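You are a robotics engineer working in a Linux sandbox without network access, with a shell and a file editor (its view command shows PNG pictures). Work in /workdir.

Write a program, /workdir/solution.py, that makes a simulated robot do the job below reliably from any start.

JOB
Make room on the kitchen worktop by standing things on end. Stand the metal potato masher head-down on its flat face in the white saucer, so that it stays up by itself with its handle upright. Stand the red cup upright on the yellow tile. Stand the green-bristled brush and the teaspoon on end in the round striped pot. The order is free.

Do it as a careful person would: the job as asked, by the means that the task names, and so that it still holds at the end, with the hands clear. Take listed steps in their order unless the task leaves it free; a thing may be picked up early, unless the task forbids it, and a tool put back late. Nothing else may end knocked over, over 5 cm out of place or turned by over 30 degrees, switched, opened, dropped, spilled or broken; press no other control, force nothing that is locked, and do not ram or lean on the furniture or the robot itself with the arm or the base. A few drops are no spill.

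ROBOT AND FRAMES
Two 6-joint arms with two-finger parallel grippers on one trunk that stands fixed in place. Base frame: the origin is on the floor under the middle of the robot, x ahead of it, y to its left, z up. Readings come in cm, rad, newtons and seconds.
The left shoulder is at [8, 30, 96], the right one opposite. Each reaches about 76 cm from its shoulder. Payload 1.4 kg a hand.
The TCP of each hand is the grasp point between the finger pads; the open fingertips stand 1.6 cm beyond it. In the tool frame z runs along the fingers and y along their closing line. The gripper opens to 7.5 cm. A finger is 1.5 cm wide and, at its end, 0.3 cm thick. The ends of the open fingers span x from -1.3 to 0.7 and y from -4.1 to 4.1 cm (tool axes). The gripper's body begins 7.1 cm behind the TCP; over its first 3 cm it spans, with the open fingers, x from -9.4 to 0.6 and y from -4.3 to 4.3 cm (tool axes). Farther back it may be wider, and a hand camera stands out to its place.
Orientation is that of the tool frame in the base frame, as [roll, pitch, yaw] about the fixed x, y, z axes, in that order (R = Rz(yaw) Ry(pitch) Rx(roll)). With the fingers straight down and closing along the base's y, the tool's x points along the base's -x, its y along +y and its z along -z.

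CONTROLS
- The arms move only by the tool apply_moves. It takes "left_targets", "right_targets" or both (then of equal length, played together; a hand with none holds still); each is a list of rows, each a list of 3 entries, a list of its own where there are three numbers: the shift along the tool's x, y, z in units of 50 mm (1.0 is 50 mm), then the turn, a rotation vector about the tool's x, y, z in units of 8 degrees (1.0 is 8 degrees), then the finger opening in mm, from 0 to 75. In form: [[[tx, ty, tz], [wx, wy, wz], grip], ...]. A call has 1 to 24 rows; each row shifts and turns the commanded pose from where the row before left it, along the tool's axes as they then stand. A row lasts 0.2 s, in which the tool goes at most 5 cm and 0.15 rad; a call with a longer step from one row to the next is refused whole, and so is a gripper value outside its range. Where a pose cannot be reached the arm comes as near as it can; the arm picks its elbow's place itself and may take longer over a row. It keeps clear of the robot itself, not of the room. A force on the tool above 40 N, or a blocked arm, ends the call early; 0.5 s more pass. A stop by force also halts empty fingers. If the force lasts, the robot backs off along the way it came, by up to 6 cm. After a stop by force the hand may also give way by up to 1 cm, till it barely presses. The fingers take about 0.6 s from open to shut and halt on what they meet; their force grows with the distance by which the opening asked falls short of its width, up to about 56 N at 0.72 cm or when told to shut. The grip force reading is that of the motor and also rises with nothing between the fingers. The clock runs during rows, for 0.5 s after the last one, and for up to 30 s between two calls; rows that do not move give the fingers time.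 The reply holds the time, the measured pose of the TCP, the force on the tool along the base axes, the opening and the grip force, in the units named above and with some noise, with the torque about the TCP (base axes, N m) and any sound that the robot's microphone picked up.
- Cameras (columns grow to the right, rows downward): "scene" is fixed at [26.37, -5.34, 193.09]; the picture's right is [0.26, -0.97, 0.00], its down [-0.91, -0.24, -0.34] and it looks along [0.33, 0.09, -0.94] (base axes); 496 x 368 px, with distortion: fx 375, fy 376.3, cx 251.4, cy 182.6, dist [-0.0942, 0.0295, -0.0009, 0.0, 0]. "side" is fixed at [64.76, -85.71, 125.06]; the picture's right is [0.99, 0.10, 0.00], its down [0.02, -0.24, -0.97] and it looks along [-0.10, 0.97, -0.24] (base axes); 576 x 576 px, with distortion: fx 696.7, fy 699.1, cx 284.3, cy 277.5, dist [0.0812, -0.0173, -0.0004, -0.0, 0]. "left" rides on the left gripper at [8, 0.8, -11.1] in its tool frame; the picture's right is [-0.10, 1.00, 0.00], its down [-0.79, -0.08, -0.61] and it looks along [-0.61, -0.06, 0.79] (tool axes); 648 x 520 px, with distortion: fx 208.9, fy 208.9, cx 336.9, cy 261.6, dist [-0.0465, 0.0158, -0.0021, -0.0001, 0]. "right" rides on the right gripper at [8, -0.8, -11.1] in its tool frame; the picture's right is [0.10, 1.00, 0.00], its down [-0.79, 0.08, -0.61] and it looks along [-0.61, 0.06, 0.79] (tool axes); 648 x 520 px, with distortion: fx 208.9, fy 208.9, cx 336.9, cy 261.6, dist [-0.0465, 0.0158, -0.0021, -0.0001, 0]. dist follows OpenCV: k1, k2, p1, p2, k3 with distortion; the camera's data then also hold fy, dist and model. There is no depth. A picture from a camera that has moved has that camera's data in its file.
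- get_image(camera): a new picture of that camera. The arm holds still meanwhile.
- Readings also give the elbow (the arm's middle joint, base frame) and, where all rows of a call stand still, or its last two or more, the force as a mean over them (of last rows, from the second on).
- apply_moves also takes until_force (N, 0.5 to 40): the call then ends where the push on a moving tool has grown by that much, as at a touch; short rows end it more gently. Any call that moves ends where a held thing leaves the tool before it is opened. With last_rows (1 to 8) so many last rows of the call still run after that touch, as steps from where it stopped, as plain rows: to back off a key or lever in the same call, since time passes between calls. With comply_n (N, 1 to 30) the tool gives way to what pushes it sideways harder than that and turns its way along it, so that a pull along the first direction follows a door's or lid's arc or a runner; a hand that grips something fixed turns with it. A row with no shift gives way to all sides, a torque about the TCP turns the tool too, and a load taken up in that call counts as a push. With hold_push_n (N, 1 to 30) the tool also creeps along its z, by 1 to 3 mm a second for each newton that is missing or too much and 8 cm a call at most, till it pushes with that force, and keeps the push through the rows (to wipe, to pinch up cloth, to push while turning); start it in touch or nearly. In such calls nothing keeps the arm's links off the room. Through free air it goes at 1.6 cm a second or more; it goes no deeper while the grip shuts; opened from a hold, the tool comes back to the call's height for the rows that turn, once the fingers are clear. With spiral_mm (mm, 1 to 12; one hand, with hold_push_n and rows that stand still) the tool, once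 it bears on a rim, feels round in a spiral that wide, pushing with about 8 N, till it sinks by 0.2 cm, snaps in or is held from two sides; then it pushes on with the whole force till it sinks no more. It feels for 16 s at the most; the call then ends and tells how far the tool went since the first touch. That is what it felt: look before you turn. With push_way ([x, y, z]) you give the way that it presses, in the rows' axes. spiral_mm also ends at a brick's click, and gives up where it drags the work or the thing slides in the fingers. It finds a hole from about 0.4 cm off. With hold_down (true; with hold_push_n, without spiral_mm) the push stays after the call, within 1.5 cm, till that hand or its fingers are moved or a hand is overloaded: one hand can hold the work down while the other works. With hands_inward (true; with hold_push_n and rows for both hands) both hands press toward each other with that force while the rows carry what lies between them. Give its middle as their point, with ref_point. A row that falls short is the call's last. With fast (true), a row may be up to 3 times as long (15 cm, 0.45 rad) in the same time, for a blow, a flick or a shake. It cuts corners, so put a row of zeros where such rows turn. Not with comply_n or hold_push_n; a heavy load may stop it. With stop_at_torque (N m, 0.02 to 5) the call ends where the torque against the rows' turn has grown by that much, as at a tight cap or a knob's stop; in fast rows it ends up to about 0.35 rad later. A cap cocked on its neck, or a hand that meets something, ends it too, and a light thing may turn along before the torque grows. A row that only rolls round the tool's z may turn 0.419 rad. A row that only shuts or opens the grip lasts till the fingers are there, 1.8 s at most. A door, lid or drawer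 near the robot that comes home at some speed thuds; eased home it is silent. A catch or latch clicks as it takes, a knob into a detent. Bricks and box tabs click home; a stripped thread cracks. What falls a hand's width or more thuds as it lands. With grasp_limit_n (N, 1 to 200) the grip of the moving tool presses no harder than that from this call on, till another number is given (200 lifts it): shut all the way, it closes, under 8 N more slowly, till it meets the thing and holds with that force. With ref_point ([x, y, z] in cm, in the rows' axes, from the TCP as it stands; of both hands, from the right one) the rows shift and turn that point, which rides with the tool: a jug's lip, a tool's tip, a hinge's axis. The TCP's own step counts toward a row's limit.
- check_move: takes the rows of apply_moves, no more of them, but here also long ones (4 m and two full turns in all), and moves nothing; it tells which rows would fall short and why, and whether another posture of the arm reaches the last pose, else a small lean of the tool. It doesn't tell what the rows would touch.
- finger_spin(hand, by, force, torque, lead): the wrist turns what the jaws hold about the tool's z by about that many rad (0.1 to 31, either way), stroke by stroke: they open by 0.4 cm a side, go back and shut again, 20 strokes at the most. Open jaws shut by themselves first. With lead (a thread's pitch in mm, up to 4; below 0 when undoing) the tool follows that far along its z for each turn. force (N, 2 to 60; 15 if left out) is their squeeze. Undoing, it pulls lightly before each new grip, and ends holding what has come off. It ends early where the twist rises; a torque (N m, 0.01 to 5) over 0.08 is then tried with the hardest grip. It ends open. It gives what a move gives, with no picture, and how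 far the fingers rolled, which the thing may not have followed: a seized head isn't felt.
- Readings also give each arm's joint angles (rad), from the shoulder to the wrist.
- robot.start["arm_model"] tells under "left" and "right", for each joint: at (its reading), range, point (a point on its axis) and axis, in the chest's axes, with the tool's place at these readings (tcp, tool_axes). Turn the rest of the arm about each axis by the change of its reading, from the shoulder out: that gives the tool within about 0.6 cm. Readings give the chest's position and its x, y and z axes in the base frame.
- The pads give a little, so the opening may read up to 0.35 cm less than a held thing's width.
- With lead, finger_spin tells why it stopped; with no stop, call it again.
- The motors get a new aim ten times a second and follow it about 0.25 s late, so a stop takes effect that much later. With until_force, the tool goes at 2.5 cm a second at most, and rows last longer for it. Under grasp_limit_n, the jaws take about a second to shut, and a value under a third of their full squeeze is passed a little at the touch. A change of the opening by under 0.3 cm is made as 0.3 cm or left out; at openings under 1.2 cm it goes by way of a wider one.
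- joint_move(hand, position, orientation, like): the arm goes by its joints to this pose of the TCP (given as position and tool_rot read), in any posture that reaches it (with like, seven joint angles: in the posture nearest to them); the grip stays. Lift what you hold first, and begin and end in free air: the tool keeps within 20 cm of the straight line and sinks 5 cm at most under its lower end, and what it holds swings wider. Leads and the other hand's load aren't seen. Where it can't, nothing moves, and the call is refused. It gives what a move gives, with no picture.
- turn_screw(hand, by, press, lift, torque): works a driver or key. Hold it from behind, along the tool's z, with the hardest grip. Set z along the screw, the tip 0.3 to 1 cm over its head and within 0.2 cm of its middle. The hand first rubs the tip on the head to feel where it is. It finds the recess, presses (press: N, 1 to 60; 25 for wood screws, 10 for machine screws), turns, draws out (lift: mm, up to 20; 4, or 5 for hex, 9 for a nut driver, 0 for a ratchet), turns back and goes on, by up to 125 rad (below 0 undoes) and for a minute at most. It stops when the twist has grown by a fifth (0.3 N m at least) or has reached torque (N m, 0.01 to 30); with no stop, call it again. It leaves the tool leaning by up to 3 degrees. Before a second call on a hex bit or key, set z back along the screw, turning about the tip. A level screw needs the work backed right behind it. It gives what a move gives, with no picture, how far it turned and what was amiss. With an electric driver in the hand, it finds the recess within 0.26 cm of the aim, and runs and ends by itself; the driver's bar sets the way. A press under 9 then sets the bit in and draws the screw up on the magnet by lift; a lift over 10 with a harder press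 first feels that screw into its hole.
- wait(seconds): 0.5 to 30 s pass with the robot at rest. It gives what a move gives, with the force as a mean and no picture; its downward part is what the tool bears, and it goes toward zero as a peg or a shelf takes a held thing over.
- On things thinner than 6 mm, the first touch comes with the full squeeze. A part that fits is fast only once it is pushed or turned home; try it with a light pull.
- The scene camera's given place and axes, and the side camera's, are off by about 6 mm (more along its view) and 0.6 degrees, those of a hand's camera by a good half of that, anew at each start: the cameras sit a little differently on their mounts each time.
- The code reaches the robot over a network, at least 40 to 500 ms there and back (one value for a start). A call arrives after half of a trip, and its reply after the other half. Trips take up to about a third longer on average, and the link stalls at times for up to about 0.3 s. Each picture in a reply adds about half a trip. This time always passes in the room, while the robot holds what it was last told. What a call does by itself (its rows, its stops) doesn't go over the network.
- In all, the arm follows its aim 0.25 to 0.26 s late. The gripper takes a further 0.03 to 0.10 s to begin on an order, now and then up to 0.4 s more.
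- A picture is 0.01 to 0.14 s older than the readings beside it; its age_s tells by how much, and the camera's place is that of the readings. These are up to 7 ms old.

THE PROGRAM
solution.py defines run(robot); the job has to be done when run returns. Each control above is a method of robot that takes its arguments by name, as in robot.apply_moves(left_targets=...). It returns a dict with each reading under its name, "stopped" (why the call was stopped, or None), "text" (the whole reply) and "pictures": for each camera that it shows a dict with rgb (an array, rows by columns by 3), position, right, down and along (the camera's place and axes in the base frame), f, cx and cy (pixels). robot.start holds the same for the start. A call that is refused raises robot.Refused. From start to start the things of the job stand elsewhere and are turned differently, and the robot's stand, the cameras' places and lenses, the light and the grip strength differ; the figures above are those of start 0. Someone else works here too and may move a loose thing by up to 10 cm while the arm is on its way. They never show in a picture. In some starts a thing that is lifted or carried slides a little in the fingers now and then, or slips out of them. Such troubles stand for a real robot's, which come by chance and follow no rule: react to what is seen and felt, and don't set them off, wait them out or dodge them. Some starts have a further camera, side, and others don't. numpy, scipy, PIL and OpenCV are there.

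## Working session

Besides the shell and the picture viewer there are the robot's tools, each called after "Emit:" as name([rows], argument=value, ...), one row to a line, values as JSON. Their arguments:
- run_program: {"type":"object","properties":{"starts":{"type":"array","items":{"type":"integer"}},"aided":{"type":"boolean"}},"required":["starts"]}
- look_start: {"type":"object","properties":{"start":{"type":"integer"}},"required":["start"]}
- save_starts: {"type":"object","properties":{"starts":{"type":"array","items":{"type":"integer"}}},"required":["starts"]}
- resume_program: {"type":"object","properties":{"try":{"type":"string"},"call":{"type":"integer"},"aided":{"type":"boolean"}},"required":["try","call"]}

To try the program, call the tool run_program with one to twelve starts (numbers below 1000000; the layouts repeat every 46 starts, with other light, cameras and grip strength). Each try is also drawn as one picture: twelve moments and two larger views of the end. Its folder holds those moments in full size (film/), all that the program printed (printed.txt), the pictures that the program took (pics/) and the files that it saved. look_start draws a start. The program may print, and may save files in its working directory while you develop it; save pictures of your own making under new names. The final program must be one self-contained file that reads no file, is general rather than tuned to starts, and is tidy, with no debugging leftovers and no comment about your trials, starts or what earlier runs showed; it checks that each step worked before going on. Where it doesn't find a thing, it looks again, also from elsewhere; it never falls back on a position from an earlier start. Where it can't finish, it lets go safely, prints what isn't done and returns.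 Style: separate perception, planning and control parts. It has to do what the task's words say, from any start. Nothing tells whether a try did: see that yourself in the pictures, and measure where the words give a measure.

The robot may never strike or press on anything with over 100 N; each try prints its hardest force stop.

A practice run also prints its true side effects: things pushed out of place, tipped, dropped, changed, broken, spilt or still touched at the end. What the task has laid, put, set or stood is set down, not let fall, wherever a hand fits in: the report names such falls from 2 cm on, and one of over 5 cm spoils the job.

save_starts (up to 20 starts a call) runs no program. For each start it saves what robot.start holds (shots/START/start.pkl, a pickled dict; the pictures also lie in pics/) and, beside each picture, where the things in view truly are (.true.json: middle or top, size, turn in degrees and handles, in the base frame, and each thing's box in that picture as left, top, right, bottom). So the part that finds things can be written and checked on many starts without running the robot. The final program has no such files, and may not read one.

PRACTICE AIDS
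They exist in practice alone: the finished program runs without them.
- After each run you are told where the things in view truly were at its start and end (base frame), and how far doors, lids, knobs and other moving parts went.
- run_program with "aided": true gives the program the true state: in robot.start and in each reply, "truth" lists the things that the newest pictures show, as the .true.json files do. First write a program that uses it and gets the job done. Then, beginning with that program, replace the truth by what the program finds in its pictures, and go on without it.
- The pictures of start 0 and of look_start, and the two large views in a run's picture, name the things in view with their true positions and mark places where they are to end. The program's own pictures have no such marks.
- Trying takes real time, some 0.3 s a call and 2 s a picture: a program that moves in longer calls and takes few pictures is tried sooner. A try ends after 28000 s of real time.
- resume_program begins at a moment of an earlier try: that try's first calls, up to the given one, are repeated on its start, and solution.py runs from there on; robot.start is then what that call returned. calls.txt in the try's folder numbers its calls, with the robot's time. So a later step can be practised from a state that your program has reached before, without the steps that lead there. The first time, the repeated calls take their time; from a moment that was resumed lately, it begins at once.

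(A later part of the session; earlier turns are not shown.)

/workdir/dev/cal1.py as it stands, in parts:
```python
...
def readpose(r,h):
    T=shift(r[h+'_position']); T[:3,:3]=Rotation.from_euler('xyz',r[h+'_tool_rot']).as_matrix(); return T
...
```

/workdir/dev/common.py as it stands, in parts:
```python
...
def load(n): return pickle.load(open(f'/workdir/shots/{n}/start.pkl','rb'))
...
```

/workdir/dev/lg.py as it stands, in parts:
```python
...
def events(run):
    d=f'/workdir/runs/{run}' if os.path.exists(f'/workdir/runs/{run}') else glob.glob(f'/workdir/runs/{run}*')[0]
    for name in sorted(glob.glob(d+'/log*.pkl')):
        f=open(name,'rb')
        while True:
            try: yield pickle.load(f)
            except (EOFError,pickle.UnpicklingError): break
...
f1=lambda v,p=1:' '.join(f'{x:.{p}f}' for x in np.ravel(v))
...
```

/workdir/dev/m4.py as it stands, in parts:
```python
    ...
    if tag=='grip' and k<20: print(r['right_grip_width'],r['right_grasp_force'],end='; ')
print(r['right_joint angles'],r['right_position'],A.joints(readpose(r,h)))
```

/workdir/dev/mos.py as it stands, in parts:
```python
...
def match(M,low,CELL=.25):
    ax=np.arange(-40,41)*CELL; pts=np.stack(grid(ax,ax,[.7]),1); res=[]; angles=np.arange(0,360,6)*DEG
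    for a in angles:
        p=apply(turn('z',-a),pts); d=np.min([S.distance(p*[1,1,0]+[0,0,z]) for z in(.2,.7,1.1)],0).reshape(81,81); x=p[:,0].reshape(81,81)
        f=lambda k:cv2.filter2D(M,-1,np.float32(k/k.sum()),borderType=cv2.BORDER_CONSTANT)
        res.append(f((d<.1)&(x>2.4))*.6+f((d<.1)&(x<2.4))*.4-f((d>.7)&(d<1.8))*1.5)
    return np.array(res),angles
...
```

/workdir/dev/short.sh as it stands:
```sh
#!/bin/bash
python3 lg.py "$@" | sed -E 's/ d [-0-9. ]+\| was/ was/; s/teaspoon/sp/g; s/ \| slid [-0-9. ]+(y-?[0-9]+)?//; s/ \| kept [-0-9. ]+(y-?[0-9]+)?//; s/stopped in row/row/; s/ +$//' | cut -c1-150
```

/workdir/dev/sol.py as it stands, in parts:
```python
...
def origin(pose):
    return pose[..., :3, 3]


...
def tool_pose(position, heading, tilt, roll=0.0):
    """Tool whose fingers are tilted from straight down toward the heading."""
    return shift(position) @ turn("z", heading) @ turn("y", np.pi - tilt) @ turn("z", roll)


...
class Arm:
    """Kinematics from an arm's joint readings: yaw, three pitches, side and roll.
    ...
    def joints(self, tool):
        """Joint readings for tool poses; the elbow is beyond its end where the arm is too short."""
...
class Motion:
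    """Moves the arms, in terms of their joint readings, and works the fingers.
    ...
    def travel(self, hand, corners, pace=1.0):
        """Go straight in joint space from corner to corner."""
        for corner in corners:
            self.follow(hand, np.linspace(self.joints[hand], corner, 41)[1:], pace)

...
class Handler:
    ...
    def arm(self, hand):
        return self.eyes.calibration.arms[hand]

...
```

```bash
cd /workdir/dev; export OMP_NUM_THREADS=1 OPENBLAS_NUM_THREADS=1; bash short.sh 016_start279 c 0 800 | head -70
```

```text
88 PLAN masher left cost 1.4 berth tcp 0.0 0.0 18.5 z 0.91 -0.41 0.00
107 GRIPPED masher w0.44 err -0.1 -0.2 -0.1 y-25
123 pic16 right masher->70.9 22.8 110.2 y-4
126 pic17 right masher->74.5 22.3 111.9 y-4
132 pic20 right masher->74.8 22.7 107.4 y-3
139 pic22 left masher->75.1 23.1 105.0 y-3
139 LEAN 1.3 0.2 foot 75.3 22.8 91.3
139 RELEASE masher at 75.8 22.5 91.6
163 PLAN cup right cost 0.9 berth tcp -0.1 -0.2 4.6 z 0.43 0.75 -0.50
171 pic30 right ee cup->51.3 -25.5 94.0 y-80
171 SETBACK ('the cup is not where it was',)
183 PLAN cup right cost 0.9 berth tcp -0.1 -0.2 4.6 z 0.43 0.75 -0.50
200 GRIPPED cup w6.32 err 0.4 -0.4 -0.1 y-4
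207 pic37 right ee cup->70.8 -16.6 97.9 y-43
214 RELEASE cup at 71.1 -15.5 92.2
219 pic39 right ee cup->71.8 -16.5 95.2 y-43
219 PLAN sp left cost 4.8 berth tcp -5.5 -0.1 1.7 z -0.01 0.07 -1.00
241 GRIPPED sp w0.19 err 1.0 -0.4 0.1 y9
261 pic45 right aspoon->47.2 1.7 112.4 y97
264 pic46 right aspoon->47.6 -2.0 112.1 y96
272 pic49 right aspoon->47.7 -3.2 106.3 y101
276 SETBACK ('the sp or its place has shifted',)
282 pic51 right aspoon->46.7 0.7 112.1 y92
285 pic52 right aspoon->48.2 -2.6 112.4 y98
294 pic55 right aspoon->48.4 -2.8 107.1 y81
302 SINK 0.1
302 RELEASE sp at 49.0 -2.3 99.4
306 pic57 left aspoon->48.9 -3.0 98.3 y108
319 PLAN brush left cost 2.7 berth tcp 3.4 0.0 1.6 z 0.17 0.00 -0.98
334 GRIPPED brush w3.51 err 0.6 -0.2 0.1 y-1
357 pic64 right  brush->44.6 0.7 114.0 y-49
360 pic65 right  brush->47.6 -1.6 114.3 y-49
368 pic68 right  brush->47.5 -1.8 109.1 y-34
373 SINK 0.5
373 RELEASE brush at 48.4 -1.9 102.5
377 pic70 left  brush->47.9 -1.7 101.7 y-35
```

```bash
cd /workdir/dev; export OMP_NUM_THREADS=1 OPENBLAS_NUM_THREADS=1; python3 mc2.py $(ls ../runs | grep -E '^016_') 2>&1 | cut -c1-260;  bash short.sh 016_start281 c 140 800 | head -40; bash short.sh 016_start288 m 0 800 | grep -B3 -A3 row
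```

```text
279 l gz 19 yaw -3 e_saucer 0.36 -0.35 e_mid 0.50 0.02 -0.31 tilt 2 foot -0.35 -0.59 lean 1.2 2.8 | down 0.03 -0.09 0.15 lean -0.6 0.1 opened d0.00 -0.00 0.46 LEAN 1.3 0.2 true 0.1 0.1 t0
281 l gz 17 yaw -5 e_saucer -0.17 -0.03 e_mid 0.12 0.27 -0.62 tilt 1 foot -0.01 0.03 lean -0.4 -0.2 | down 0.02 -0.01 0.44 lean -0.5 -0.1 opened d0.15 0.13 0.46 LEAN 0.3 -0.7 true -0.2 -0.3 t0
285 l gz 16 yaw 173 e_saucer -0.20 -0.12 e_mid -0.06 0.23 -0.36 tilt 2 foot -0.15 0.44 lean -0.1 -1.2 | down 0.04 0.07 0.03 lean -0.3 0.1 opened d0.08 -0.08 0.26 LEAN 0.3 -0.9 true 0.2 -0.3 t0
286 l gz 20 yaw 5 e_saucer -0.13 0.09 e_mid 0.22 0.34 -0.54 tilt 2 foot -0.06 -0.06 lean 0.0 0.5 | down 0.26 0.04 0.81 lean -1.2 0.1 opened d0.01 -0.12 0.29 LEAN 0.6 -0.4 true 0.1 -0.7 t0
288 l gz 16 yaw 1 e_saucer 0.09 0.09 e_mid 0.15 0.06 -0.27 tilt 0 foot -0.02 0.10 lean 0.3 -1.0 | down -0.16 -0.05 0.24 lean -0.0 -0.1 opened d0.16 0.04 0.37 LEAN 0.0 -0.2 true -0.1 -0.1 t0
289 l gz 20 yaw -2 e_saucer -0.10 -0.21 e_mid 0.10 -0.12 0.11 tilt 3 foot -0.21 0.12 lean 0.1 -1.0 | down -0.11 -0.10 0.57 lean -0.5 0.1 opened d0.04 0.07 0.53 LEAN 1.8 -1.1 true 0.1 0.0 t0
290 l gz 21 yaw 173 e_saucer -0.11 -0.28 e_mid 0.23 -0.04 -0.55 tilt 1 foot 0.03 0.57 lean -0.8 -1.8 | down 0.03 -0.01 0.60 lean -0.8 0.2 opened d0.04 0.06 0.40 LEAN 0.4 -0.3 true -0.2 -0.5 t0
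291 l gz 16 yaw 2 e_saucer 0.20 -0.03 e_mid 0.29 0.17 -0.35 tilt 1 foot -0.35 0.42 lean 0.6 -1.4 | down 0.04 -0.01 0.25 lean -0.8 0.2 opened d0.16 0.01 0.51 LEAN 0.3 -0.7 true 0.1 -0.3 t0
144 PLAN cup right cost 0.5 berth tcp 0.2 -0.0 3.9 z -0.79 0.21 -0.57
161 GRIPPED cup w6.36 err 0.3 -0.0 -0.1 y2
169 pic32 right ee cup->65.3 -11.5 98.5 y-155
175 RELEASE cup at 67.6 -9.8 92.0
179 pic34 right ee cup->65.7 -10.9 95.2 y-152
179 PLAN sp left cost 5.0 berth tcp -4.1 0.0 1.6 z 0.09 -0.00 -1.00
194 GRIPPED sp w0.75 err -0.2 -0.1 0.1 y-0
212 pic40 right aspoon->51.0 -2.2 113.9 y-169
215 pic41 right aspoon->54.3 -1.5 113.2 y-154
219 SETBACK ('the left hand does not get to where it should',)
225 pic44 right aspoon->50.9 -1.5 114.1 y-143
227 pic45 right aspoon->54.3 -1.6 113.7 y-133
232 pic48 right aspoon->54.4 -1.5 107.5 y-163
238 SINK -0.0
238 RELEASE sp at 55.6 -1.4 99.8
242 pic50 left aspoon->55.0 -1.3 98.3 y-168
242 PLAN brush left cost 2.9 berth tcp 2.6 0.1 1.5 z -0.34 -0.06 -0.94
265 SETBACK ('the left arm was stopped: row 4 (left hand): the force on the tool passed its limit at 40 N (the readings are from after the stop); the 
276 PLAN brush left cost 3.3 berth tcp 5.5 0.1 1.7 z -0.26 -0.07 -0.96
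290 GRIPPED brush w3.57 err 0.0 0.1 0.2 y-0
311 pic61 right  brush->48.7 -1.7 115.7 y175
313 pic62 right  brush->52.1 -2.0 115.2 y175
319 pic65 right  brush->52.0 -2.1 110.0 y-145
326 SINK 0.2
326 RELEASE brush at 53.0 -2.2 102.2
330 pic67 left  brush->50.9 -2.1 101.6 y176
72 #34 r 34.2 -44.3 106.8 lag 2.1 36.0 17.3 -13.2 -70.8 -126.2 g75/7.49 F-2 3 -2
75 #35 r 35.2 -25.9 98.4 lag 5.5 -10.3 8.1 16.8 -59.3 -72.9 g75/7.49 F1 -4 0
77 #36 r 35.1 -25.9 98.3 lag 0.3 1.2 15.2 3.3 -4.8 -1.9 g75/7.49 F1 -2 0
78 #37 r 36.4 -26.3 97.4 lag 3.2 13.0 6.7 14.8 -34.6 -58.9 g75/7.49 F1 -2 1 row 4 (right hand): the force on the tool passed its limit at 40 N (the re
80 #38 r 30.4 -26.7 113.2 lag -0.1 -0.2 0.6 -0.5 1.5 -1.4 g75/7.49 F1 1 -3
86 #39 r 35.0 -4.7 122.2 lag -0.2 0.3 0.2 -0.1 -1.4 -0.5 g75/7.49 F-1 -6 -7
88 #40 r 35.0 -3.2 109.6 lag -0.2 -0.2 0.4 -0.5 -1.6 0.6 g75/7.49 F2 3 2
```

```bash
cd /workdir/dev; export OMP_NUM_THREADS=1 OPENBLAS_NUM_THREADS=1; bash short.sh 016_start288 mp 50 95; python3 - <<'E'
from lg import *
A=Arm('right')
for kind,cpu,a in events('016_start288'):
    if kind=='move' and 55<a[3]['time']<82:
        r=a[3]; print(round(r['time']),'aimq',f1(A.joints(a[1]),2),'| mine',f1(A.joints(readpose(r,'right')),2),'| read',r['right_joint angles'] if 'right_joint angles' in r else [k for k in r if 'joint' in k]); 
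        if 70<r['time']<79: print('   ',r['text'][:420].replace('\n',' | '))
E
```

```text
52 #24 l 25.1 43.5 113.1 lag -0.1 -0.2 0.3 0.2 -0.5 -0.3 g75/7.49 F2 0 -3
54 #25 l 30.1 47.0 112.7 lag 0.3 0.1 0.3 0.2 -0.7 -0.3 g75/7.49 F-3 -0 -4
54 pic7 right
58 #27 r 37.6 -26.1 110.2 lag 1.7 9.8 0.2 -0.1 -0.3 0.5 g75/7.49 F3 -1 4
58 pic8 right
62 #29 r 36.7 -35.0 112.3 lag 1.9 9.6 0.5 -0.9 0.5 0.8 g75/7.49 F-2 3 -5
66 #30 r 37.4 -35.6 111.6 lag 1.9 9.6 0.2 0.6 0.7 0.5 g75/7.49 F0 -2 0
68 #31 r 34.9 -37.2 108.1 lag 1.8 9.9 0.2 0.9 0.4 0.3 g75/7.49 F4 -4 3
68 pic9 right
71 #33 r 33.4 -43.4 107.8 lag -7.5 4.6 3.3 -11.5 -12.0 -9.6 g75/7.49 F-3 6 -5
72 #34 r 34.2 -44.3 106.8 lag 2.1 36.0 17.3 -13.2 -70.8 -126.2 g75/7.49 F-2 3 -2
75 #35 r 35.2 -25.9 98.4 lag 5.5 -10.3 8.1 16.8 -59.3 -72.9 g75/7.49 F1 -4 0
77 #36 r 35.1 -25.9 98.3 lag 0.3 1.2 15.2 3.3 -4.8 -1.9 g75/7.49 F1 -2 0
78 #37 r 36.4 -26.3 97.4 lag 3.2 13.0 6.7 14.8 -34.6 -58.9 g75/7.49 F1 -2 1 row 4 (right hand): the force on the tool passed its limit at 40 N (the re
80 #38 r 30.4 -26.7 113.2 lag -0.1 -0.2 0.6 -0.5 1.5 -1.4 g75/7.49 F1 1 -3
86 #39 r 35.0 -4.7 122.2 lag -0.2 0.3 0.2 -0.1 -1.4 -0.5 g75/7.49 F-1 -6 -7
88 #40 r 35.0 -3.2 109.6 lag -0.2 -0.2 0.4 -0.5 -1.6 0.6 g75/7.49 F2 3 2
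88 pic10 right
92 #42 r 34.5 -2.3 112.5 lag -0.3 0.1 0.1 -0.0 -0.8 -0.8 g75/7.49 F-1 -6 -5
58 aimq 0.62 -0.25 1.85 0.61 0.49 -0.12 | mine 0.28 -0.48 2.01 0.61 0.21 -0.34 | read [0.278, -0.482, 0.0, 2.014, 0.607, 1.784, -0.335]
62 aimq 0.12 -0.36 1.77 0.79 0.02 0.20 | mine -0.32 -0.40 1.81 0.83 -0.32 -0.09 | read [-0.321, -0.394, 0.0, 1.806, 0.826, 1.246, -0.087]
66 aimq -0.17 -0.16 1.62 1.12 -0.33 1.35 | mine -0.54 -0.08 1.54 1.25 -0.50 0.99 | read [-0.538, -0.077, 0.0, 1.539, 1.251, 1.066, 0.99]
68 aimq -0.29 -0.13 1.71 1.31 -0.47 1.64 | mine -0.66 0.02 1.57 1.48 -0.53 1.24 | read [-0.656, 0.024, 0.0, 1.566, 1.478, 1.045, 1.239]
71 aimq -0.92 -0.36 1.72 1.47 -0.46 0.92 | mine -0.84 0.13 1.45 1.53 -0.51 1.04 | read [-0.836, 0.126, 0.0, 1.457, 1.527, 1.063, 1.038]
    time: 70.7 | left_position: [30.14, 47.05, 112.76] | left_tool_rot: [-3.14, 0.777, -2.529] | left_force: [-0.8, -0.1, -1.5] | left_wrist_torque: [-0.01, 0.04, -0.04] | left_grip_width: 7.49 | left_grasp_force: 0.1 | left_joint angles: [-0.618, -0.323, 0.0, 1.639, 1.049, 1.566, -0.003] | left_elbow: [0.81, 26.29, 120.99] | right_position: [33.42, -43.39, 107.76] | right_tool_rot: [2.838, -0.414, 1.34] | right_force: [-3.4, 6.3, -4.8] | right
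72 aimq 1.02 0.26 0.80 1.36 1.11 0.25 | mine -0.84 0.19 1.42 1.53 -0.50 1.04 | read [-0.834, 0.19, 0.0, 1.419, 1.529, 1.066, 1.037]
    time: 72.0 | left_position: [30.13, 47.07, 112.76] | left_tool_rot: [-3.14, 0.777, -2.529] | left_force: [-1.2, -0.7, -1.1] | left_wrist_torque: [-0.05, 0.02, -0.03] | left_grip_width: 7.49 | left_grasp_force: 0.0 | left_joint angles: [-0.618, -0.323, 0.0, 1.639, 1.049, 1.566, -0.003] | left_elbow: [0.81, 26.29, 120.99] | right_position: [34.23, -44.3, 106.82] | right_tool_rot: [2.864, -0.426, 1.331] | right_force: [-1.6, 2.6, -2.0] | right
75 aimq -0.27 0.24 1.21 1.43 -0.01 0.80 | mine -0.45 -0.19 2.52 0.52 -1.05 2.05 | read [-0.45, -0.188, 0.0, 2.517, 0.517, 0.517, 2.049]
    time: 75.2 | left_position: [30.17, 47.09, 112.74] | left_tool_rot: [-3.136, 0.775, -2.528] | left_force: [-1.9, -0.2, -2.5] | left_wrist_torque: [0.01, 0.05, -0.04] | left_grip_width: 7.49 | left_grasp_force: 0.0 | left_joint angles: [-0.62, -0.319, 0.0, 1.637, 1.049, 1.562, -0.003] | left_elbow: [0.88, 26.41, 121.1] | right_position: [35.18, -25.87, 98.38] | right_tool_rot: [-2.887, -1.061, 0.667] | right_force: [1.1, -3.9, 0.5] | right_w
77 aimq -0.39 -0.24 1.88 1.28 -0.99 1.99 | mine -0.45 -0.19 2.52 0.51 -1.06 2.05 | read [-0.45, -0.188, 0.0, 2.524, 0.51, 0.511, 2.053]
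    time: 76.7 | left_position: [30.18, 47.09, 112.75] | left_tool_rot: [-3.136, 0.775, -2.528] | left_force: [-1.4, -1.0, -2.4] | left_wrist_torque: [0.02, 0.06, -0.01] | left_grip_width: 7.49 | left_grasp_force: 0.0 | left_joint angles: [-0.62, -0.319, 0.0, 1.637, 1.049, 1.562, -0.003] | left_elbow: [0.88, 26.41, 121.1] | right_position: [35.1, -25.85, 98.28] | right_tool_rot: [-2.875, -1.065, 0.655] | right_force: [0.8, -2.0, 0.3] | right_wr
78 aimq 0.24 0.00 1.73 0.97 -0.25 1.51 | mine -0.45 -0.12 2.56 0.29 -1.08 2.04 | read [-0.449, -0.117, 0.0, 2.559, 0.288, 0.489, 2.04]
    time: 78.2 | left_position: [30.17, 47.09, 112.75] | left_tool_rot: [-3.136, 0.775, -2.528] | left_force: [-1.0, 0.0, 0.6] | left_wrist_torque: [-0.01, -0.01, 0.0] | left_grip_width: 7.49 | left_grasp_force: 0.2 | left_joint angles: [-0.62, -0.319, 0.0, 1.637, 1.049, 1.562, -0.005] | left_elbow: [0.87, 26.29, 121.1] | right_position: [36.41, -26.3, 97.38] | right_tool_rot: [-3.119, -1.126, 0.888] | right_force: [1.0, -1.7, 0.9] | right_wris
80 aimq -0.64 -0.39 2.05 1.43 -1.13 1.63 | mine -0.62 -0.40 2.06 1.41 -1.10 1.67 | read [-0.62, -0.398, 0.0, 2.059, 1.407, 0.466, 1.674]
```

```bash
cd /workdir; sed -n '/^class Arm/,$p' src/p1*.py
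```

```text
class Arm:
    """Kinematics from an arm's joint readings: yaw, three pitches, side and roll.

    Without errors it gives the pose that the robot reads, with them the true one.
    errors: 6 joint offsets, 3 sags of the pitch joints, 3 for a shift of the whole arm.
    """
    hand: str
    errors: np.ndarray = field(default_factory=lambda: np.zeros(12))

    SHOULDER, UPPER, FORE, WRIST, TOOL = 2.0, 26.4, (-6.0, 0, 24.5), 7.4, (4.4, 0, 16.65)
    # The elbow is kept well short of straight, where a soft arm is hard to hold still.
    LOW = np.array([-2.5, -1.53, 0.5, -1.535, -1.535, -2.059])
    HIGH = np.array([2.5, 2.05, 3.05, 1.535, 1.535, 2.059])
    HOME = np.array([0, 0.137, 2.065, 0.935, 0, 0])
    ELBOW_IN_TRANSIT = 0.75

    def __post_init__(self):
        """The position readings are about right at home, in spite of the offsets."""
        self.side = 1 if self.hand == "left" else -1
        self.base = np.array([6.0, 30.0 * self.side, 96.0])
        drift = origin(self._chain(self.HOME + self._offset(self.HOME))[-1]
                       - self._chain(self.HOME)[-1])
        self.base += self.errors[9:] - drift

    def _offset(self, q):
        chain = np.triu(np.ones((3, 3)))
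        lever = np.sin(q[..., 1:4] @ chain - [0, 0.24, 0]) @ chain.T
        offset = self.errors[:6] + np.zeros_like(q)
        offset[..., 1:4] += self.errors[6:9] * (lever - [1.5, 1.2, 0.5])
        return offset

    def _chain(self, q):
        q = np.moveaxis(q, -1, 0)
        upper = shift(self.base) @ turn("z", q[0]) @ shift(self.SHOULDER, 0, 0) @ turn("y", q[1])
        fore = upper @ shift(0, 0, self.UPPER) @ turn("y", q[2])
        wrist = fore @ shift(self.FORE) @ turn("y", q[3])
        knuckle = wrist @ shift(0, 0, self.WRIST) @ turn("x", q[4])
        return upper, fore, wrist, knuckle @ turn("z", q[5]) @ shift(self.TOOL)

    def links(self, q):
        """Poses of upper arm, forearm, wrist and tool."""
        q = np.asarray(q, float)
        return self._chain(q + self._offset(q))

    def tool(self, q):
        return self.links(q)[-1]

    def joints(self, tool):
        """Joint readings for tool poses; the elbow is beyond its end where the arm is too short."""
        x, y, z = np.moveaxis(apply(tool, -np.array(self.TOOL)) - self.base, -1, 0)
        yaw = np.arctan2(y, x)
        cos, sin = np.cos(yaw)[..., None], np.sin(yaw)[..., None]
        ahead = cos * tool[..., 0, :3] + sin * tool[..., 1, :3]
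        aside = cos * tool[..., 1, :3] - sin * tool[..., 0, :3]
        pitch = (np.arctan2(ahead[..., 2], tool[..., 2, 2]) + 1) % (2 * np.pi) - 1
        side = -np.arcsin(np.clip(aside[..., 2], -1, 1))
        roll = np.arctan2(aside[..., 0], aside[..., 1])
        out = np.hypot(x, y) - self.SHOULDER - self.WRIST * np.sin(pitch)
        up = z - self.WRIST * np.cos(pitch)
        upper, fore = self.UPPER, np.linalg.norm(self.FORE)
        cosine = (out ** 2 + up ** 2 - upper ** 2 - fore ** 2) / (2 * upper * fore)
        bend = np.arccos(np.clip(cosine, -1, 1))
        shoulder = np.arctan2(out, up) - np.arctan2(fore * np.sin(bend),
                                                    upper + fore * np.cos(bend))
        elbow = bend + np.arctan2(-self.FORE[0], self.FORE[2])
        q = np.stack([yaw, shoulder, elbow, pitch - shoulder - elbow, side, roll], -1)
        return q - self._offset(q - self.errors[:6])

    def outlooks(self):
        """A stock of postures with the hand over the worktop, and their tool poses."""
        q = np.random.default_rng(0).uniform((-1.1, -0.8, self.ELBOW_IN_TRANSIT, -1.4, -1.2, -1.8),
                                             (1.1, 1.7, 2.7, 1.4, 1.2, 1.8), (60000, 6))
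        tools = np.concatenate([self.tool(some) for some in np.split(q, 10)])
        fit = (tools[:, 0, 3] > 24) & (np.abs(tools[:, 2, 3] - 113) < 17) & (tools[:, 2, 2] < 0.3)
        return q[fit], tools[fit]

    def within_limits(self, q, least_elbow=LOW[2]):
        """The nearest posture allowed; an arm that is too straight draws its hand in."""
        short = np.maximum(least_elbow - q[..., 2:3], 0)
        return np.clip(q + short * (0, -0.49, 1, -0.51, 0, 0), self.LOW, self.HIGH)

    def leeway(self, q):
        """How far the joints are from their ends; below zero where out of reach."""
        return np.minimum(q - self.LOW, self.HIGH - q).min(-1)
```

```bash
cd /workdir/dev; export OMP_NUM_THREADS=1 OPENBLAS_NUM_THREADS=1; python3 - <<'E'
from lg import *
import re
A=Arm('right')
for kind,cpu,a in events('016_start288'):
    if kind=='move' and 53<a[3]['time']<82:
        r=a[3]; L=[l for l in r['text'].split('\n') if not re.match(r'(time|left_|right_|chest)',l)]
        print(round(r['time']),a[0],r['right_joint angles'],r['stopped'],L,[k for k in r if not re.match(r'(time|left_|right_|chest)',k)])
seen=collections.Counter()
for run in sorted(os.listdir('../runs')):
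    if run[:3] in('011','012','013','014','016'):
        for kind,cpu,a in events(run):
            if kind=='move':
                for l in a[3]['text'].split('\n'):
                    if not re.match(r'(time|left_|right_|chest)',l): seen[run,re.sub(r'[-0-9.]+','N',l)[:200]]+=1
for k,v in seen.items(): print(v,k)
E
```

```text
54 left [-0.925, -0.152, 0.0, 1.513, 1.021, 1.311, -0.209] None ["left joints allow a turn about the tool's z of: [2.094, -2.094]"] ['stopped', 'text', "left joints allow a turn about the tool's z of", 'truth', 'wall']
58 right [0.278, -0.482, 0.0, 2.014, 0.607, 1.784, -0.335] None ["right joints allow a turn about the tool's z of: [2.443, -1.745]"] ['stopped', 'text', "right joints allow a turn about the tool's z of", 'truth', 'wall']
62 right [-0.321, -0.394, 0.0, 1.806, 0.826, 1.246, -0.087] None ["right joints allow a turn about the tool's z of: [2.269, -2.094]"] ['stopped', 'text', "right joints allow a turn about the tool's z of", 'truth', 'wall']
66 right [-0.538, -0.077, 0.0, 1.539, 1.251, 1.066, 0.99] None ["right joints allow a turn about the tool's z of: [1.047, -3.316]"] ['stopped', 'text', "right joints allow a turn about the tool's z of", 'truth', 'wall']
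68 right [-0.656, 0.024, 0.0, 1.566, 1.478, 1.045, 1.239] None ["right joints allow a turn about the tool's z of: [0.698, -3.491]"] ['stopped', 'text', "right joints allow a turn about the tool's z of", 'truth', 'wall']
71 right [-0.836, 0.126, 0.0, 1.457, 1.527, 1.063, 1.038] None ['right hand out of reach, approached as far as the arm can: row 3 (row 3: joint 4 at its end (1 is at the shoulder); short by 1.0 cm and 0.0 rad)', "right joints allow a turn about the tool's z of: [0.873, -0.175]"] ['stopped', 'text', 'right hand out of reach, approached as far as the arm can', "right joints allow a turn about the tool's z of", 'truth', 'wall']
72 right [-0.834, 0.19, 0.0, 1.419, 1.529, 1.066, 1.037] None ['right hand out of reach, approached as far as the arm can: row 2 (row 2: joint 4 at its end (1 is at the shoulder); short by 2.7 cm and 0.07 rad)', "right joints allow a turn about the tool's z of: [0.873, -0.175]"] ['stopped', 'text', 'right hand out of reach, approached as far as the arm can', "right joints allow a turn about the tool's z of", 'truth', 'wall']
75 right [-0.45, -0.188, 0.0, 2.517, 0.517, 0.517, 2.049] None ['right hand out of reach, approached as far as the arm can: row 9 (row 9: joint 6 at its end (1 is at the shoulder); short by 2.7 cm and 0.14 rad)', "right joints allow a turn about the tool's z of: [0.0, -4.363]"] ['stopped', 'text', 'right hand out of reach, approached as far as the arm can', "right joints allow a turn about the tool's z of", 'truth', 'wall']
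77 right [-0.45, -0.188, 0.0, 2.524, 0.51, 0.511, 2.053] None ['right hand out of reach, approached as far as the arm can: row 1 (row 1: joint 6 at its end (1 is at the shoulder); short by 0.7 cm and 0.052 rad)', "right joints allow a turn about the tool's z of: [0.0, -4.363]"] ['stopped', 'text', 'right hand out of reach, approached as far as the arm can', "right joints allow a turn about the tool's z of", 'truth', 'wall']
78 right [-0.449, -0.117, 0.0, 2.559, 0.288, 0.489, 2.04] stopped in row 4 (right hand): the force on the tool passed its limit at 40 N (the readings are from after the stop); the commanded pose is now the measured one ['right hand out of reach, approached as far as the arm can: row 4 (row 4: joint 6 at its end (1 is at the shoulder); short by 4.4 cm and 0.052 rad)', "right joints allow a turn about the tool's z of: [0.0, -4.363]", 'stops so far: 1, the hardest at 40 N', 'stopped in row 4 (right hand): the force on the tool passed its limit at 40 N (the readings are from after the stop); the commanded pose is now the measured one'] ['stopped', 'text', 'right hand out of reach, approached as far as the arm can', "right joints allow a turn about the tool's z of", 'stops so far', 'stopped in row 4 (right hand)', 'truth', 'wall']
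80 right [-0.62, -0.398, 0.0, 2.059, 1.407, 0.466, 1.674] None ["right joints allow a turn about the tool's z of: [0.349, -4.189]", 'stops so far: 1, the hardest at 40 N'] ['stopped', 'text', "right joints allow a turn about the tool's z of", 'stops so far', 'truth', 'wall']
75 ('011_start46', "left joints allow a turn about the tool's z of: [N, N]")
56 ('011_start46', "right joints allow a turn about the tool's z of: [N, N]")
123 ('011_start47', "left joints allow a turn about the tool's z of: [N, N]")
29 ('011_start47', "right joints allow a turn about the tool's z of: [N, N]")
124 ('011_start52', "left joints allow a turn about the tool's z of: [N, N]")
55 ('011_start52', "right joints allow a turn about the tool's z of: [N, N]")
76 ('011_start57', "left joints allow a turn about the tool's z of: [N, N]")
60 ('011_start57', "right joints allow a turn about the tool's z of: [N, N]")
93 ('011_start68', "left joints allow a turn about the tool's z of: [N, N]")
40 ('011_start68', "right joints allow a turn about the tool's z of: [N, N]")
78 ('011_start90', "left joints allow a turn about the tool's z of: [N, N]")
39 ('011_start90', "right joints allow a turn about the tool's z of: [N, N]")
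105 ('012_start114', "left joints allow a turn about the tool's z of: [N, N]")
42 ('012_start114', "right joints allow a turn about the tool's z of: [N, N]")
141 ('012_start115', "left joints allow a turn about the tool's z of: [N, N]")
42 ('012_start115', "right joints allow a turn about the tool's z of: [N, N]")
1 ('012_start115', 'stopped in row N (left hand): the held thing left the tool; the commanded pose is now the measured one')
103 ('012_start136', "left joints allow a turn about the tool's z of: [N, N]")
38 ('012_start136', "right joints allow a turn about the tool's z of: [N, N]")
93 ('012_start92', "left joints allow a turn about the tool's z of: [N, N]")
58 ('012_start92', "right joints allow a turn about the tool's z of: [N, N]")
121 ('012_start93', "left joints allow a turn about the tool's z of: [N, N]")
27 ('012_start93', "right joints allow a turn about the tool's z of: [N, N]")
72 ('012_start99', "left joints allow a turn about the tool's z of: [N, N]")
86 ('012_start99', "right joints allow a turn about the tool's z of: [N, N]")
1 ('012_start99', 'heard: thud')
64 ('013_start184', "left joints allow a turn about the tool's z of: [N, N]")
72 ('013_start184', "right joints allow a turn about the tool's z of: [N, N]")
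125 ('013_start185', "left joints allow a turn about the tool's z of: [N, N]")
28 ('013_start185', "right joints allow a turn about the tool's z of: [N, N]")
100 ('013_start191', "left joints allow a turn about the tool's z of: [N, N]")
55 ('013_start191', "right joints allow a turn about the tool's z of: [N, N]")
72 ('013_start195', "left joints allow a turn about the tool's z of: [N, N]")
48 ('013_start195', "right joints allow a turn about the tool's z of: [N, N]")
90 ('013_start206', "left joints allow a turn about the tool's z of: [N, N]")
39 ('013_start206', "right joints allow a turn about the tool's z of: [N, N]")
1 ('013_start206', 'stopped in row N (left hand): the held thing left the tool; the commanded pose is now the measured one')
87 ('013_start228', "left joints allow a turn about the tool's z of: [N, N]")
39 ('013_start228', "right joints allow a turn about the tool's z of: [N, N]")
121 ('014_start232', "left joints allow a turn about the tool's z of: [N, N]")
77 ('014_start232', "right joints allow a turn about the tool's z of: [N, N]")
89 ('014_start251', "left joints allow a turn about the tool's z of: [N, N]")
34 ('014_start251', "right joints allow a turn about the tool's z of: [N, N]")
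66 ('014_start258', "left joints allow a turn about the tool's z of: [N, N]")
89 ('014_start258', "right joints allow a turn about the tool's z of: [N, N]")
90 ('014_start259', "left joints allow a turn about the tool's z of: [N, N]")
52 ('014_start259', "right joints allow a turn about the tool's z of: [N, N]")
94 ('014_start263', "left joints allow a turn about the tool's z of: [N, N]")
74 ('014_start263', "right joints allow a turn about the tool's z of: [N, N]")
119 ('014_start271', "left joints allow a turn about the tool's z of: [N, N]")
39 ('014_start271', "right joints allow a turn about the tool's z of: [N, N]")
108 ('016_start279', "left joints allow a turn about the tool's z of: [N, N]")
144 ('016_start279', "right joints allow a turn about the tool's z of: [N, N]")
100 ('016_start281', "left joints allow a turn about the tool's z of: [N, N]")
46 ('016_start281', "right joints allow a turn about the tool's z of: [N, N]")
34 ('016_start281', 'stops so far: N, the hardest at N N')
1 ('016_start281', 'stopped in row N (left hand): the force on the tool passed its limit at N N (the readings are from after the stop); the commanded pose is now the measured one')
94 ('016_start285', "left joints allow a turn about the tool's z of: [N, N]")
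37 ('016_start285', "right joints allow a turn about the tool's z of: [N, N]")
81 ('016_start286', "left joints allow a turn about the tool's z of: [N, N]")
35 ('016_start286', "right joints allow a turn about the tool's z of: [N, N]")
88 ('016_start288', "left joints allow a turn about the tool's z of: [N, N]")
6 ('016_start288', 'right hand out of reach, approached as far as the arm can: row N (row N: joint N at its end (N is at the shoulder); short by N cm and N rad)')
43 ('016_start288', "right joints allow a turn about the tool's z of: [N, N]")
105 ('016_start288', 'stops so far: N, the hardest at N N')
1 ('016_start288', 'stopped in row N (right hand): the force on the tool passed its limit at N N (the readings are from after the stop); the commanded pose is now the measured one')
77 ('016_start289', "left joints allow a turn about the tool's z of: [N, N]")
35 ('016_start289', "right joints allow a turn about the tool's z of: [N, N]")
91 ('016_start290', "left joints allow a turn about the tool's z of: [N, N]")
38 ('016_start290', "right joints allow a turn about the tool's z of: [N, N]")
77 ('016_start291', "left joints allow a turn about the tool's z of: [N, N]")
39 ('016_start291', "right joints allow a turn about the tool's z of: [N, N]")
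```

```bash
cd /workdir/dev; export OMP_NUM_THREADS=1 OPENBLAS_NUM_THREADS=1; bash short.sh 016_start288 m 0 14; python3 - <<'E'
from lg import *
import re
for kind,cpu,a in events('016_start288'):
    if kind=='move' and a[3]['time']<59 and (a[0]=='right' or a[3]['time']>50 or a[3]['time']<3):
        r=a[3]; print(round(r['time'],1),a[0],f1(origin(a[1])),r['right_position'],r['right_tool_rot'],r['right_force'],r['right_joint angles'])
E
head -8 ../runs/016_start288/calls.txt
```

```text
2 #1 l 28.9 29.9 103.3 lag -0.1 0.1 0.1 -0.3 -0.0 -0.1 g75/7.49 F2 1 1
5 #2 l 29.8 47.1 113.1 lag 0.1 0.0 0.1 -0.1 -0.7 0.1 g75/7.49 F1 -1 -1
6 #3 r 27.2 -39.6 103.4 lag 1.9 9.8 0.1 -0.6 0.1 -0.0 g75/7.49 F-2 -1 -1
9 #4 r 29.1 -55.0 112.9 lag 2.0 9.6 0.3 -0.6 -0.4 0.4 g75/7.49 F1 -1 1
1.7 left 28.7 30.0 103.4 [23.68, -46.34, 103.47] [-3.129, -0.002, 3.137] [0.8, -0.3, -0.4] [-0.632, 0.023, 0.0, 1.585, 1.529, 1.581, -0.627]
6.1 right 29.1 -29.8 103.5 [27.24, -39.6, 103.39] [-3.138, 0.002, 3.14] [-1.5, -1.4, -0.9] [-0.356, 0.023, 0.0, 1.588, 1.529, 1.574, -0.354]
9.2 right 31.1 -45.4 113.3 [29.11, -55.0, 112.93] [3.089, 0.789, 2.509] [1.1, -0.6, 1.4] [-0.923, -0.15, 0.0, 1.51, 1.026, 1.314, -0.211]
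52.0 left 24.9 43.4 113.4 [29.1, -55.05, 112.95] [3.086, 0.794, 2.508] [0.8, -0.9, 1.4] [-0.925, -0.152, 0.0, 1.513, 1.021, 1.311, -0.209]
53.7 left 30.3 47.2 112.9 [29.1, -55.05, 112.95] [3.086, 0.794, 2.508] [1.1, -1.2, 0.8] [-0.925, -0.152, 0.0, 1.513, 1.021, 1.311, -0.209]
58.1 right 39.3 -16.4 110.5 [37.58, -26.15, 110.23] [-2.512, 0.86, -2.349] [2.7, -0.9, 3.9] [0.278, -0.482, 0.0, 2.014, 0.607, 1.784, -0.335]
1 1.7 s apply_moves
2 4.6 s apply_moves
3 6.1 s apply_moves
4 9.2 s apply_moves
5 9.6 s get_image
6 10.4 s get_image
7 14.3 s apply_moves
8 14.7 s get_image
```

```bash
cd /workdir/dev; export OMP_NUM_THREADS=1 OPENBLAS_NUM_THREADS=1; python3 - <<'E'
import pickle,collections,numpy as np
d=collections.defaultdict(list)
for n in range(60):
    s=pickle.load(open(f'../shots/{n}/start.pkl','rb'))
    d[tuple(np.round(s['left_position']).tolist()),tuple(np.round(s['right_position']).tolist())].append(n)
for k,v in d.items(): print(k,v)
E
python3 - <<'E'
from lg import *
for run in sorted(os.listdir('../runs')):
    if run[:3] in('011','012','013','014','016'):
        o=[]
        for kind,cpu,a in events(run):
            if kind=='move':
                o.append(np.linalg.norm(origin(a[1])-a[3][a[0]+'_position']))
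                if len(o)==4: break
        if max(o)>.7: print(run,f1(o))
E
```

```text
((31.0, 30.0, 89.0), (31.0, -30.0, 88.0)) [0, 1, 5, 8, 9, 10, 22, 31, 45, 46, 47, 51, 54, 56]
((31.0, 30.0, 88.0), (30.0, -30.0, 88.0)) [2, 7, 25, 48, 49, 57]
((31.0, 30.0, 88.0), (31.0, -30.0, 88.0)) [3, 14, 17, 19, 23, 24, 28, 30, 41, 44]
((30.0, 30.0, 89.0), (31.0, -30.0, 88.0)) [4, 18, 29, 38, 50]
((31.0, 30.0, 89.0), (30.0, -30.0, 88.0)) [6, 52]
((30.0, 30.0, 88.0), (30.0, -30.0, 88.0)) [11, 53]
((31.0, 30.0, 103.0), (24.0, -46.0, 103.0)) [12, 15, 20, 21, 26, 27, 32, 34, 35, 58]
((31.0, 30.0, 89.0), (29.0, -38.0, 89.0)) [13]
((31.0, 30.0, 103.0), (24.0, -46.0, 104.0)) [16]
((31.0, 30.0, 89.0), (31.0, -30.0, 89.0)) [33, 42, 55]
((31.0, 30.0, 88.0), (30.0, -24.0, 88.0)) [36]
((30.0, 30.0, 103.0), (24.0, -46.0, 103.0)) [37]
((31.0, 30.0, 88.0), (29.0, -38.0, 88.0)) [39, 59]
((31.0, 30.0, 103.0), (25.0, -47.0, 103.0)) [40]
((30.0, 30.0, 89.0), (29.0, -38.0, 88.0)) [43]
011_start52 0.4 0.6 0.4 0.9
013_start195 0.5 0.6 0.3 0.8
014_start259 0.5 0.7 0.4 0.4
016_start285 0.3 0.7 0.6 0.7
016_start288 0.2 0.1 10.0 9.8
```

Emit:
save_starts(starts=[288])

```text
shots/288: start.pkl, pics/000_scene.true.json, pics/000_right.true.json, pics/000_left.true.json, pics/000_side.true.json
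```

```bash
cd /workdir/dev; export OMP_NUM_THREADS=1 OPENBLAS_NUM_THREADS=1; python3 - <<'E'
import pickle
for n in (288,12,58,15):
    s=pickle.load(open(f'../shots/{n}/start.pkl','rb'))
    print(n,s['right_position'],s['right_tool_rot'],s['right_joint angles'],s['right_force'],s['left_position'])
E
for r in 014_start251 014_start232; do bash short.sh $r m 0 12; done; python3 - <<'E'
from lg import *
A=Arm('right')
s=pickle.load(open('../shots/288/start.pkl','rb'))
q0=A.joints(readpose(s,'right')); print(f1(q0,3), f1(A.joints(tool_pose([29,-30,103.5],0,0)),3))
for kind,cpu,a in events('016_start288'):
    if kind=='move' and a[3]['time']<10: print(a[3]['time'],a[0],f1(A.joints(a[1]),3),a[3]['right_joint angles'], [l for l in a[3]['text'].split('\n')][-3:])
E
```

```text
288 [23.68, -46.34, 103.47] [-3.131, -0.002, 3.137] [-0.632, 0.023, 0.0, 1.585, 1.529, 1.581, -0.627] [0.4, 0.6, -0.1] [30.63, 29.98, 103.35]
12 [23.67, -46.3, 103.45] [-3.131, -0.002, 3.136] [-0.632, 0.024, 0.0, 1.585, 1.529, 1.581, -0.627] [0.4, -0.4, 0.1] [30.59, 30.21, 103.33]
58 [23.66, -46.32, 103.45] [-3.131, -0.001, 3.137] [-0.632, 0.024, 0.0, 1.585, 1.529, 1.58, -0.627] [-0.2, -0.3, -0.2] [30.6, 30.16, 103.37]
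15 [23.82, -46.11, 103.45] [3.14, 0.009, 3.138] [-0.632, 0.023, 0.0, 1.583, 1.529, 1.566, -0.628] [0.2, 0.2, 0.1] [30.76, 30.14, 103.31]
2 #1 l 29.0 30.0 103.4 lag -0.2 -0.1 -0.0 0.5 -0.0 -0.6 g75/7.5 F3 0 2
4 #2 l 29.9 46.9 112.9 lag 0.0 0.0 0.1 0.2 -0.7 -0.2 g75/7.5 F0 -1 -2
6 #3 r 29.1 -29.8 103.4 lag -0.1 0.0 0.0 -0.1 0.1 0.3 g75/7.5 F3 -2 2
8 #4 r 29.7 -47.0 112.9 lag 0.1 -0.1 0.2 -0.2 -1.0 0.0 g75/7.5 F2 -0 1
2 #1 l 28.9 29.9 100.0 lag 0.1 0.1 0.4 -0.4 -0.6 -0.1 g75/7.5 F-0 0 -2
5 #2 l 29.9 47.0 113.2 lag 0.1 0.3 0.5 0.3 -0.8 -0.1 g75/7.5 F2 2 3
7 #3 r 28.8 -29.9 100.2 lag 0.1 -0.3 0.2 0.4 -0.7 0.4 g75/7.5 F0 -0 -2
10 #4 r 30.0 -47.1 113.1 lag 0.0 -0.3 0.4 -0.1 -1.3 -0.0 g75/7.5 F1 1 -1
-0.632 0.025 1.581 1.530 0.010 -0.627 0.000 0.027 1.578 1.537 -0.000 0.000
1.7 left 1.146 1.112 0.240 1.784 -0.002 1.144 [-0.632, 0.023, 0.0, 1.585, 1.529, 1.581, -0.627] ["left joints allow a turn about the tool's z of: [1.396, -1.396]", 'chest position: [-0.0, -0.01, 96.0]', 'chest axes: [[1.0, 0.0, 0.0], [0.0, 1.0, 0.0], [0.0, 0.0, 1.0]]']
4.6 left 1.343 1.059 0.240 1.190 0.492 0.559 [-0.632, 0.023, 0.0, 1.585, 1.529, 1.581, -0.627] ["left joints allow a turn about the tool's z of: [2.094, -2.094]", 'chest position: [-0.0, -0.01, 96.0]', 'chest axes: [[1.0, 0.0, 0.0], [0.0, 1.0, 0.0], [0.0, 0.0, 1.0]]']
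6.1 right 0.003 0.032 1.575 1.535 -0.007 0.004 [-0.356, 0.023, 0.0, 1.588, 1.529, 1.574, -0.354] ["right joints allow a turn about the tool's z of: [2.094, -1.222]", 'chest position: [-0.0, -0.01, 96.0]', 'chest axes: [[1.0, 0.0, 0.0], [0.0, 1.0, 0.0], [0.0, 0.0, 1.0]]']
9.2 right -0.566 -0.336 1.638 1.042 -0.015 0.055 [-0.923, -0.15, 0.0, 1.51, 1.026, 1.314, -0.211] ["right joints allow a turn about the tool's z of: [2.269, -1.92]", 'chest position: [-0.0, -0.01, 96.0]', 'chest axes: [[1.0, 0.0, 0.0], [0.0, 1.0, 0.0], [0.0, 0.0, 1.0]]']
```

```bash
cd /workdir/dev; export OMP_NUM_THREADS=1 OPENBLAS_NUM_THREADS=1; python3 - <<'E'
from lg import *
for kind,cpu,a in events('016_start288'):
    if kind=='move' and 5<a[3]['time']<7: print(a[3]['text']); print({k:v for k,v in a[3].items() if k not in('text','truth') and not k.startswith(('left_','right_'))})
s=pickle.load(open('../shots/288/start.pkl','rb'))
class R:
    start=s
    class Refused(Exception): pass
    def apply_moves(self,**k):
        for h,rows in k.items():
            print(h); [print('  ',f1(r[0],2),'|',f1(r[1],2),r[2]) for r in rows]
        return dict(s,stopped=None)
m=Motion(R()); arm=m.arms['right']
m.travel('right',[arm.joints(tool_pose([29,-30,max(100,m.aim['right'][2,3])],0,0))])
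E
head -4 ../runs/014_start251/calls.txt; python3 -c "
import pickle;s=pickle.load(open('../shots/21/start.pkl','rb'));print(s['right_position'],s['right_joint angles'])"
```

```text
time: 6.1
left_position: [29.81, 47.17, 113.06]
left_tool_rot: [3.14, 0.782, -2.526]
left_force: [2.5, -0.6, 1.6]
left_wrist_torque: [0.0, 0.04, 0.08]
left_grip_width: 7.49
left_grasp_force: 0.1
left_joint angles: [-0.628, -0.328, 0.0, 1.634, 1.054, 1.564, -0.009]
left_elbow: [0.69, 26.21, 121.01]
right_position: [27.24, -39.6, 103.39]
right_tool_rot: [-3.138, 0.002, 3.14]
right_force: [-1.5, -1.4, -0.9]
right_wrist_torque: [-0.03, -0.03, 0.02]
right_grip_width: 7.49
right_grasp_force: 0.1
right_joint angles: [-0.356, 0.023, 0.0, 1.588, 1.529, 1.574, -0.354]
right_elbow: [8.41, -30.9, 122.4]
right hand out of reach, approached as far as the arm can: row 3 (row 3: joint 4 at its end (1 is at the shoulder); short by 1.1 cm and 0.0 rad)
right joints allow a turn about the tool's z of: [2.094, -1.222]
chest position: [-0.0, -0.01, 96.0]
chest axes: [[1.0, 0.0, 0.0], [0.0, 1.0, 0.0], [0.0, 0.0, 1.0]]
{'stopped': None, 'time': 6.1, 'right hand out of reach, approached as far as the arm can': 'row 3 (row 3: joint 4 at its end (1 is at the shoulder); short by 1.1 cm and 0.0 rad)', "right joints allow a turn about the tool's z of": [2.094, -1.222], 'chest position': [-0.0, -0.01, 96.0], 'chest axes': [[1.0, 0.0, 0.0], [0.0, 1.0, 0.0], [0.0, 0.0, 1.0]], 'wall': 7.361286401748657}
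right_targets
   -0.17 0.24 -0.00 | -0.01 -0.00 0.00 75.0
   -0.29 0.51 -0.00 | -0.02 -0.01 -0.01 75.0
   -0.33 0.82 -0.00 | -0.04 -0.00 -0.01 75.0
   -0.21 0.86 -0.00 | -0.02 -0.01 -0.01 75.0
   -0.06 0.59 0.00 | -0.01 0.00 -0.01 75.0
   -0.01 0.29 0.00 | -0.01 0.00 -0.00 75.0
1 1.5 s apply_moves
2 4.1 s apply_moves
3 5.9 s apply_moves
4 8.5 s apply_moves
[23.69, -46.27, 103.43] [-0.632, 0.024, 0.0, 1.585, 1.529, 1.576, -0.627]Traceback (most recent call last):
  File "<stdin>", line 13, in <module>
  File "/workdir/dev/sol.py", line 1921, in travel
    self.follow(hand, np.linspace(self.joints[hand], corner, 41)[1:], pace)
    ~~~~~~~~~~~^^^^^^^^^^^^^^^^^^^^^^^^^^^^^^^^^^^^^^^^^^^^^^^^^^^^^^^^^^^^
  File "/workdir/dev/sol.py", line 1916, in follow
    self._play(hand, self.arms[hand].tool(postures), self.opening[hand])
    ~~~~~~~~~~^^^^^^^^^^^^^^^^^^^^^^^^^^^^^^^^^^^^^^^^^^^^^^^^^^^^^^^^^^
  File "/workdir/dev/sol.py", line 1886, in _play
    note("move", hand, poses[-1], rows[-1][2], reply)
    ^^^^
NameError: name 'note' is not defined. Did you mean: 'None'?
```

```bash
cd /workdir/dev; export OMP_NUM_THREADS=1 OPENBLAS_NUM_THREADS=1; bash short.sh 016_start281 mfc 242 280; echo; bash short.sh 016_start279 sfp 373 480 | head -50
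```

```text
242 #155 l 48.6 -1.8 105.8 lag -0.3 0.3 0.2 -0.4 -0.1 -0.1 g28/2.79 F4 -4 0
242 pic50 left aspoon->55.0 -1.3 98.3 y-168
242 follow pot err 0.3 0.1 0.0 q 1.33 0.24
242 follow pot err 0.3 0.1 0.0 q 0.00 0.00
242 PLAN brush left cost 2.9 berth tcp 2.6 0.1 1.5 z -0.34 -0.06 -0.94
248 #159 r 30.9 -46.7 113.0 lag 0.0 -0.0 0.2 0.1 -0.4 0.3 g75/7.47 F0 -1 -1
249 #160 l 48.6 -1.7 114.8 lag -0.0 -0.2 -0.0 -0.4 0.1 0.5 g75/7.5 F-2 4 -2
253 #161 l 54.8 25.3 99.2 lag 0.0 0.2 -0.2 -0.2 0.2 -0.8 g75/7.5 F-13 -2 -4
253 follow brush err 0.0 0.2 0.0 y-0 q 1.77 0.39
253 follow brush err -0.1 0.2 0.0 y-1 q 0.00 0.00
256 #164 l 55.5 24.2 94.5 lag -0.0 -0.2 0.1 0.1 0.3 -0.0 g48/4.8 F4 2 2
257 #165 l 55.6 24.1 94.9 lag 0.0 -0.2 0.5 0.6 0.4 0.3 g48/4.8 F-3 0 -2
257 follow brush err -0.0 -0.0 0.0 y-1 q 0.87 0.44
257 follow brush err -0.1 0.2 0.0 y-1 q 0.00 0.00
259 #167 l 55.8 23.3 92.7 lag -0.0 -0.1 -0.3 0.2 -0.4 -0.2 g48/4.8 F7 2 4
260 #168 l 55.8 23.3 92.7 lag 0.0 -0.1 -0.6 0.2 -1.0 -0.3 g48/4.8 F2 1 2
261 #169 l 55.9 23.3 92.9 lag -0.1 -0.1 -0.8 -0.3 -1.2 -0.0 g0/2.97 F2 0 0 row 4 (left hand): the force on the tool passed its limit at 40 N (the read
263 #170 l 55.9 23.3 92.8 lag 0.0 0.0 0.1 0.1 0.0 -0.0 g48/4.77 F4 2 -0
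265 #171 l 54.9 25.2 98.1 lag 0.2 0.2 1.0 1.1 0.5 0.3 g48/4.8 F-0 -1 -1
265 SETBACK ('the left arm was stopped: row 4 (left hand): the force on the tool passed its limit at 40 N (the readings are from after the stop); the 
269 #172 l 30.3 47.1 113.4 lag -0.1 0.1 0.2 -0.5 -0.6 0.0 g75/7.5 F2 0 2
272 #174 l 52.1 25.0 99.8 lag -0.0 -0.3 -0.3 -0.1 0.2 -0.1 g75/7.5 F3 1 2
276 #176 l 30.2 47.0 113.0 lag 0.0 0.1 -0.0 -0.4 -0.7 0.1 g75/7.5 F2 0 3
276 PLAN brush left cost 3.3 berth tcp 5.5 0.1 1.7 z -0.26 -0.07 -0.96
279 #177 l 53.9 27.3 99.2 lag 0.0 -0.2 -0.2 -0.4 0.2 -0.3 g75/7.5 F-12 -1 -5
279 follow brush err -0.1 -0.0 0.0 y-1 q 1.75 0.38
279 follow brush err -0.1 0.0 0.0 y-0 q 0.00 0.00

373 SINK 0.5
373 RELEASE brush at 48.4 -1.9 102.5
377 pic70 left  brush->47.9 -1.7 101.7 y-35
377 pic71 right
377 pic72 scene
377 follow pot err 0.2 -0.0 0.0 q 1.42 0.27
377 search pot err 0.2 -0.0 0.0 q 1.43 0.27
377 follow pot err 0.2 -0.0 0.0 q 0.00 0.00
377 search brush err -12.6 -20.3 -10.1 y-55 q 0.46 0.24
388 pic73 scene
388 follow cup err -2.6 2.0 0.0 y-171 q 0.80 0.04
393 pic74 right
393 search cup err 0.2 -0.3 0.0 y-5 q 0.80 0.48
398 pic75 scene
398 search cup err -3.0 0.4 0.0 y-116 q 1.60 0.18
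403 pic76 right
403 search cup err -2.6 -0.2 0.0 y-93 q 2.40 0.19
409 pic77 scene
409 follow cup err -3.0 0.4 0.0 y-115 q 0.80 0.02
414 pic78 right
414 search cup err 0.0 -0.1 0.0 y0 q 0.80 0.44
420 pic79 scene
420 search cup err 0.0 -0.2 0.0 y1 q 1.60 0.20
423 pic80 right
423 search cup err -3.0 0.9 0.0 y-118 q 2.44 0.16
427 pic81 scene
427 follow cup err -2.8 0.8 0.0 y-120 q 0.80 0.04
432 pic82 right
432 search cup err 0.1 -0.1 0.0 y-4 q 0.80 0.47
436 pic83 scene
436 search cup err -3.0 0.6 0.0 y-117 q 1.60 0.18
442 pic84 right
442 search cup err -1.2 3.2 0.0 y133 q 1.96 0.24
449 pic85 scene
449 follow cup err -1.0 3.0 0.0 y134 q 0.80 0.03
456 pic86 left
456 search cup err -3.0 1.4 0.0 y-159 q 0.82 0.21
463 pic87 scene
463 search cup err -3.0 1.4 0.0 y-160 q 1.62 0.12
468 pic88 right
468 search cup err -2.8 2.2 0.0 y-175 q 2.44 0.17
473 pic89 scene
473 follow cup err -2.9 2.0 0.0 y-176 q 0.80 0.05
479 pic90 left
479 search cup err -3.0 0.9 0.0 y-124 q 0.81 0.33
```

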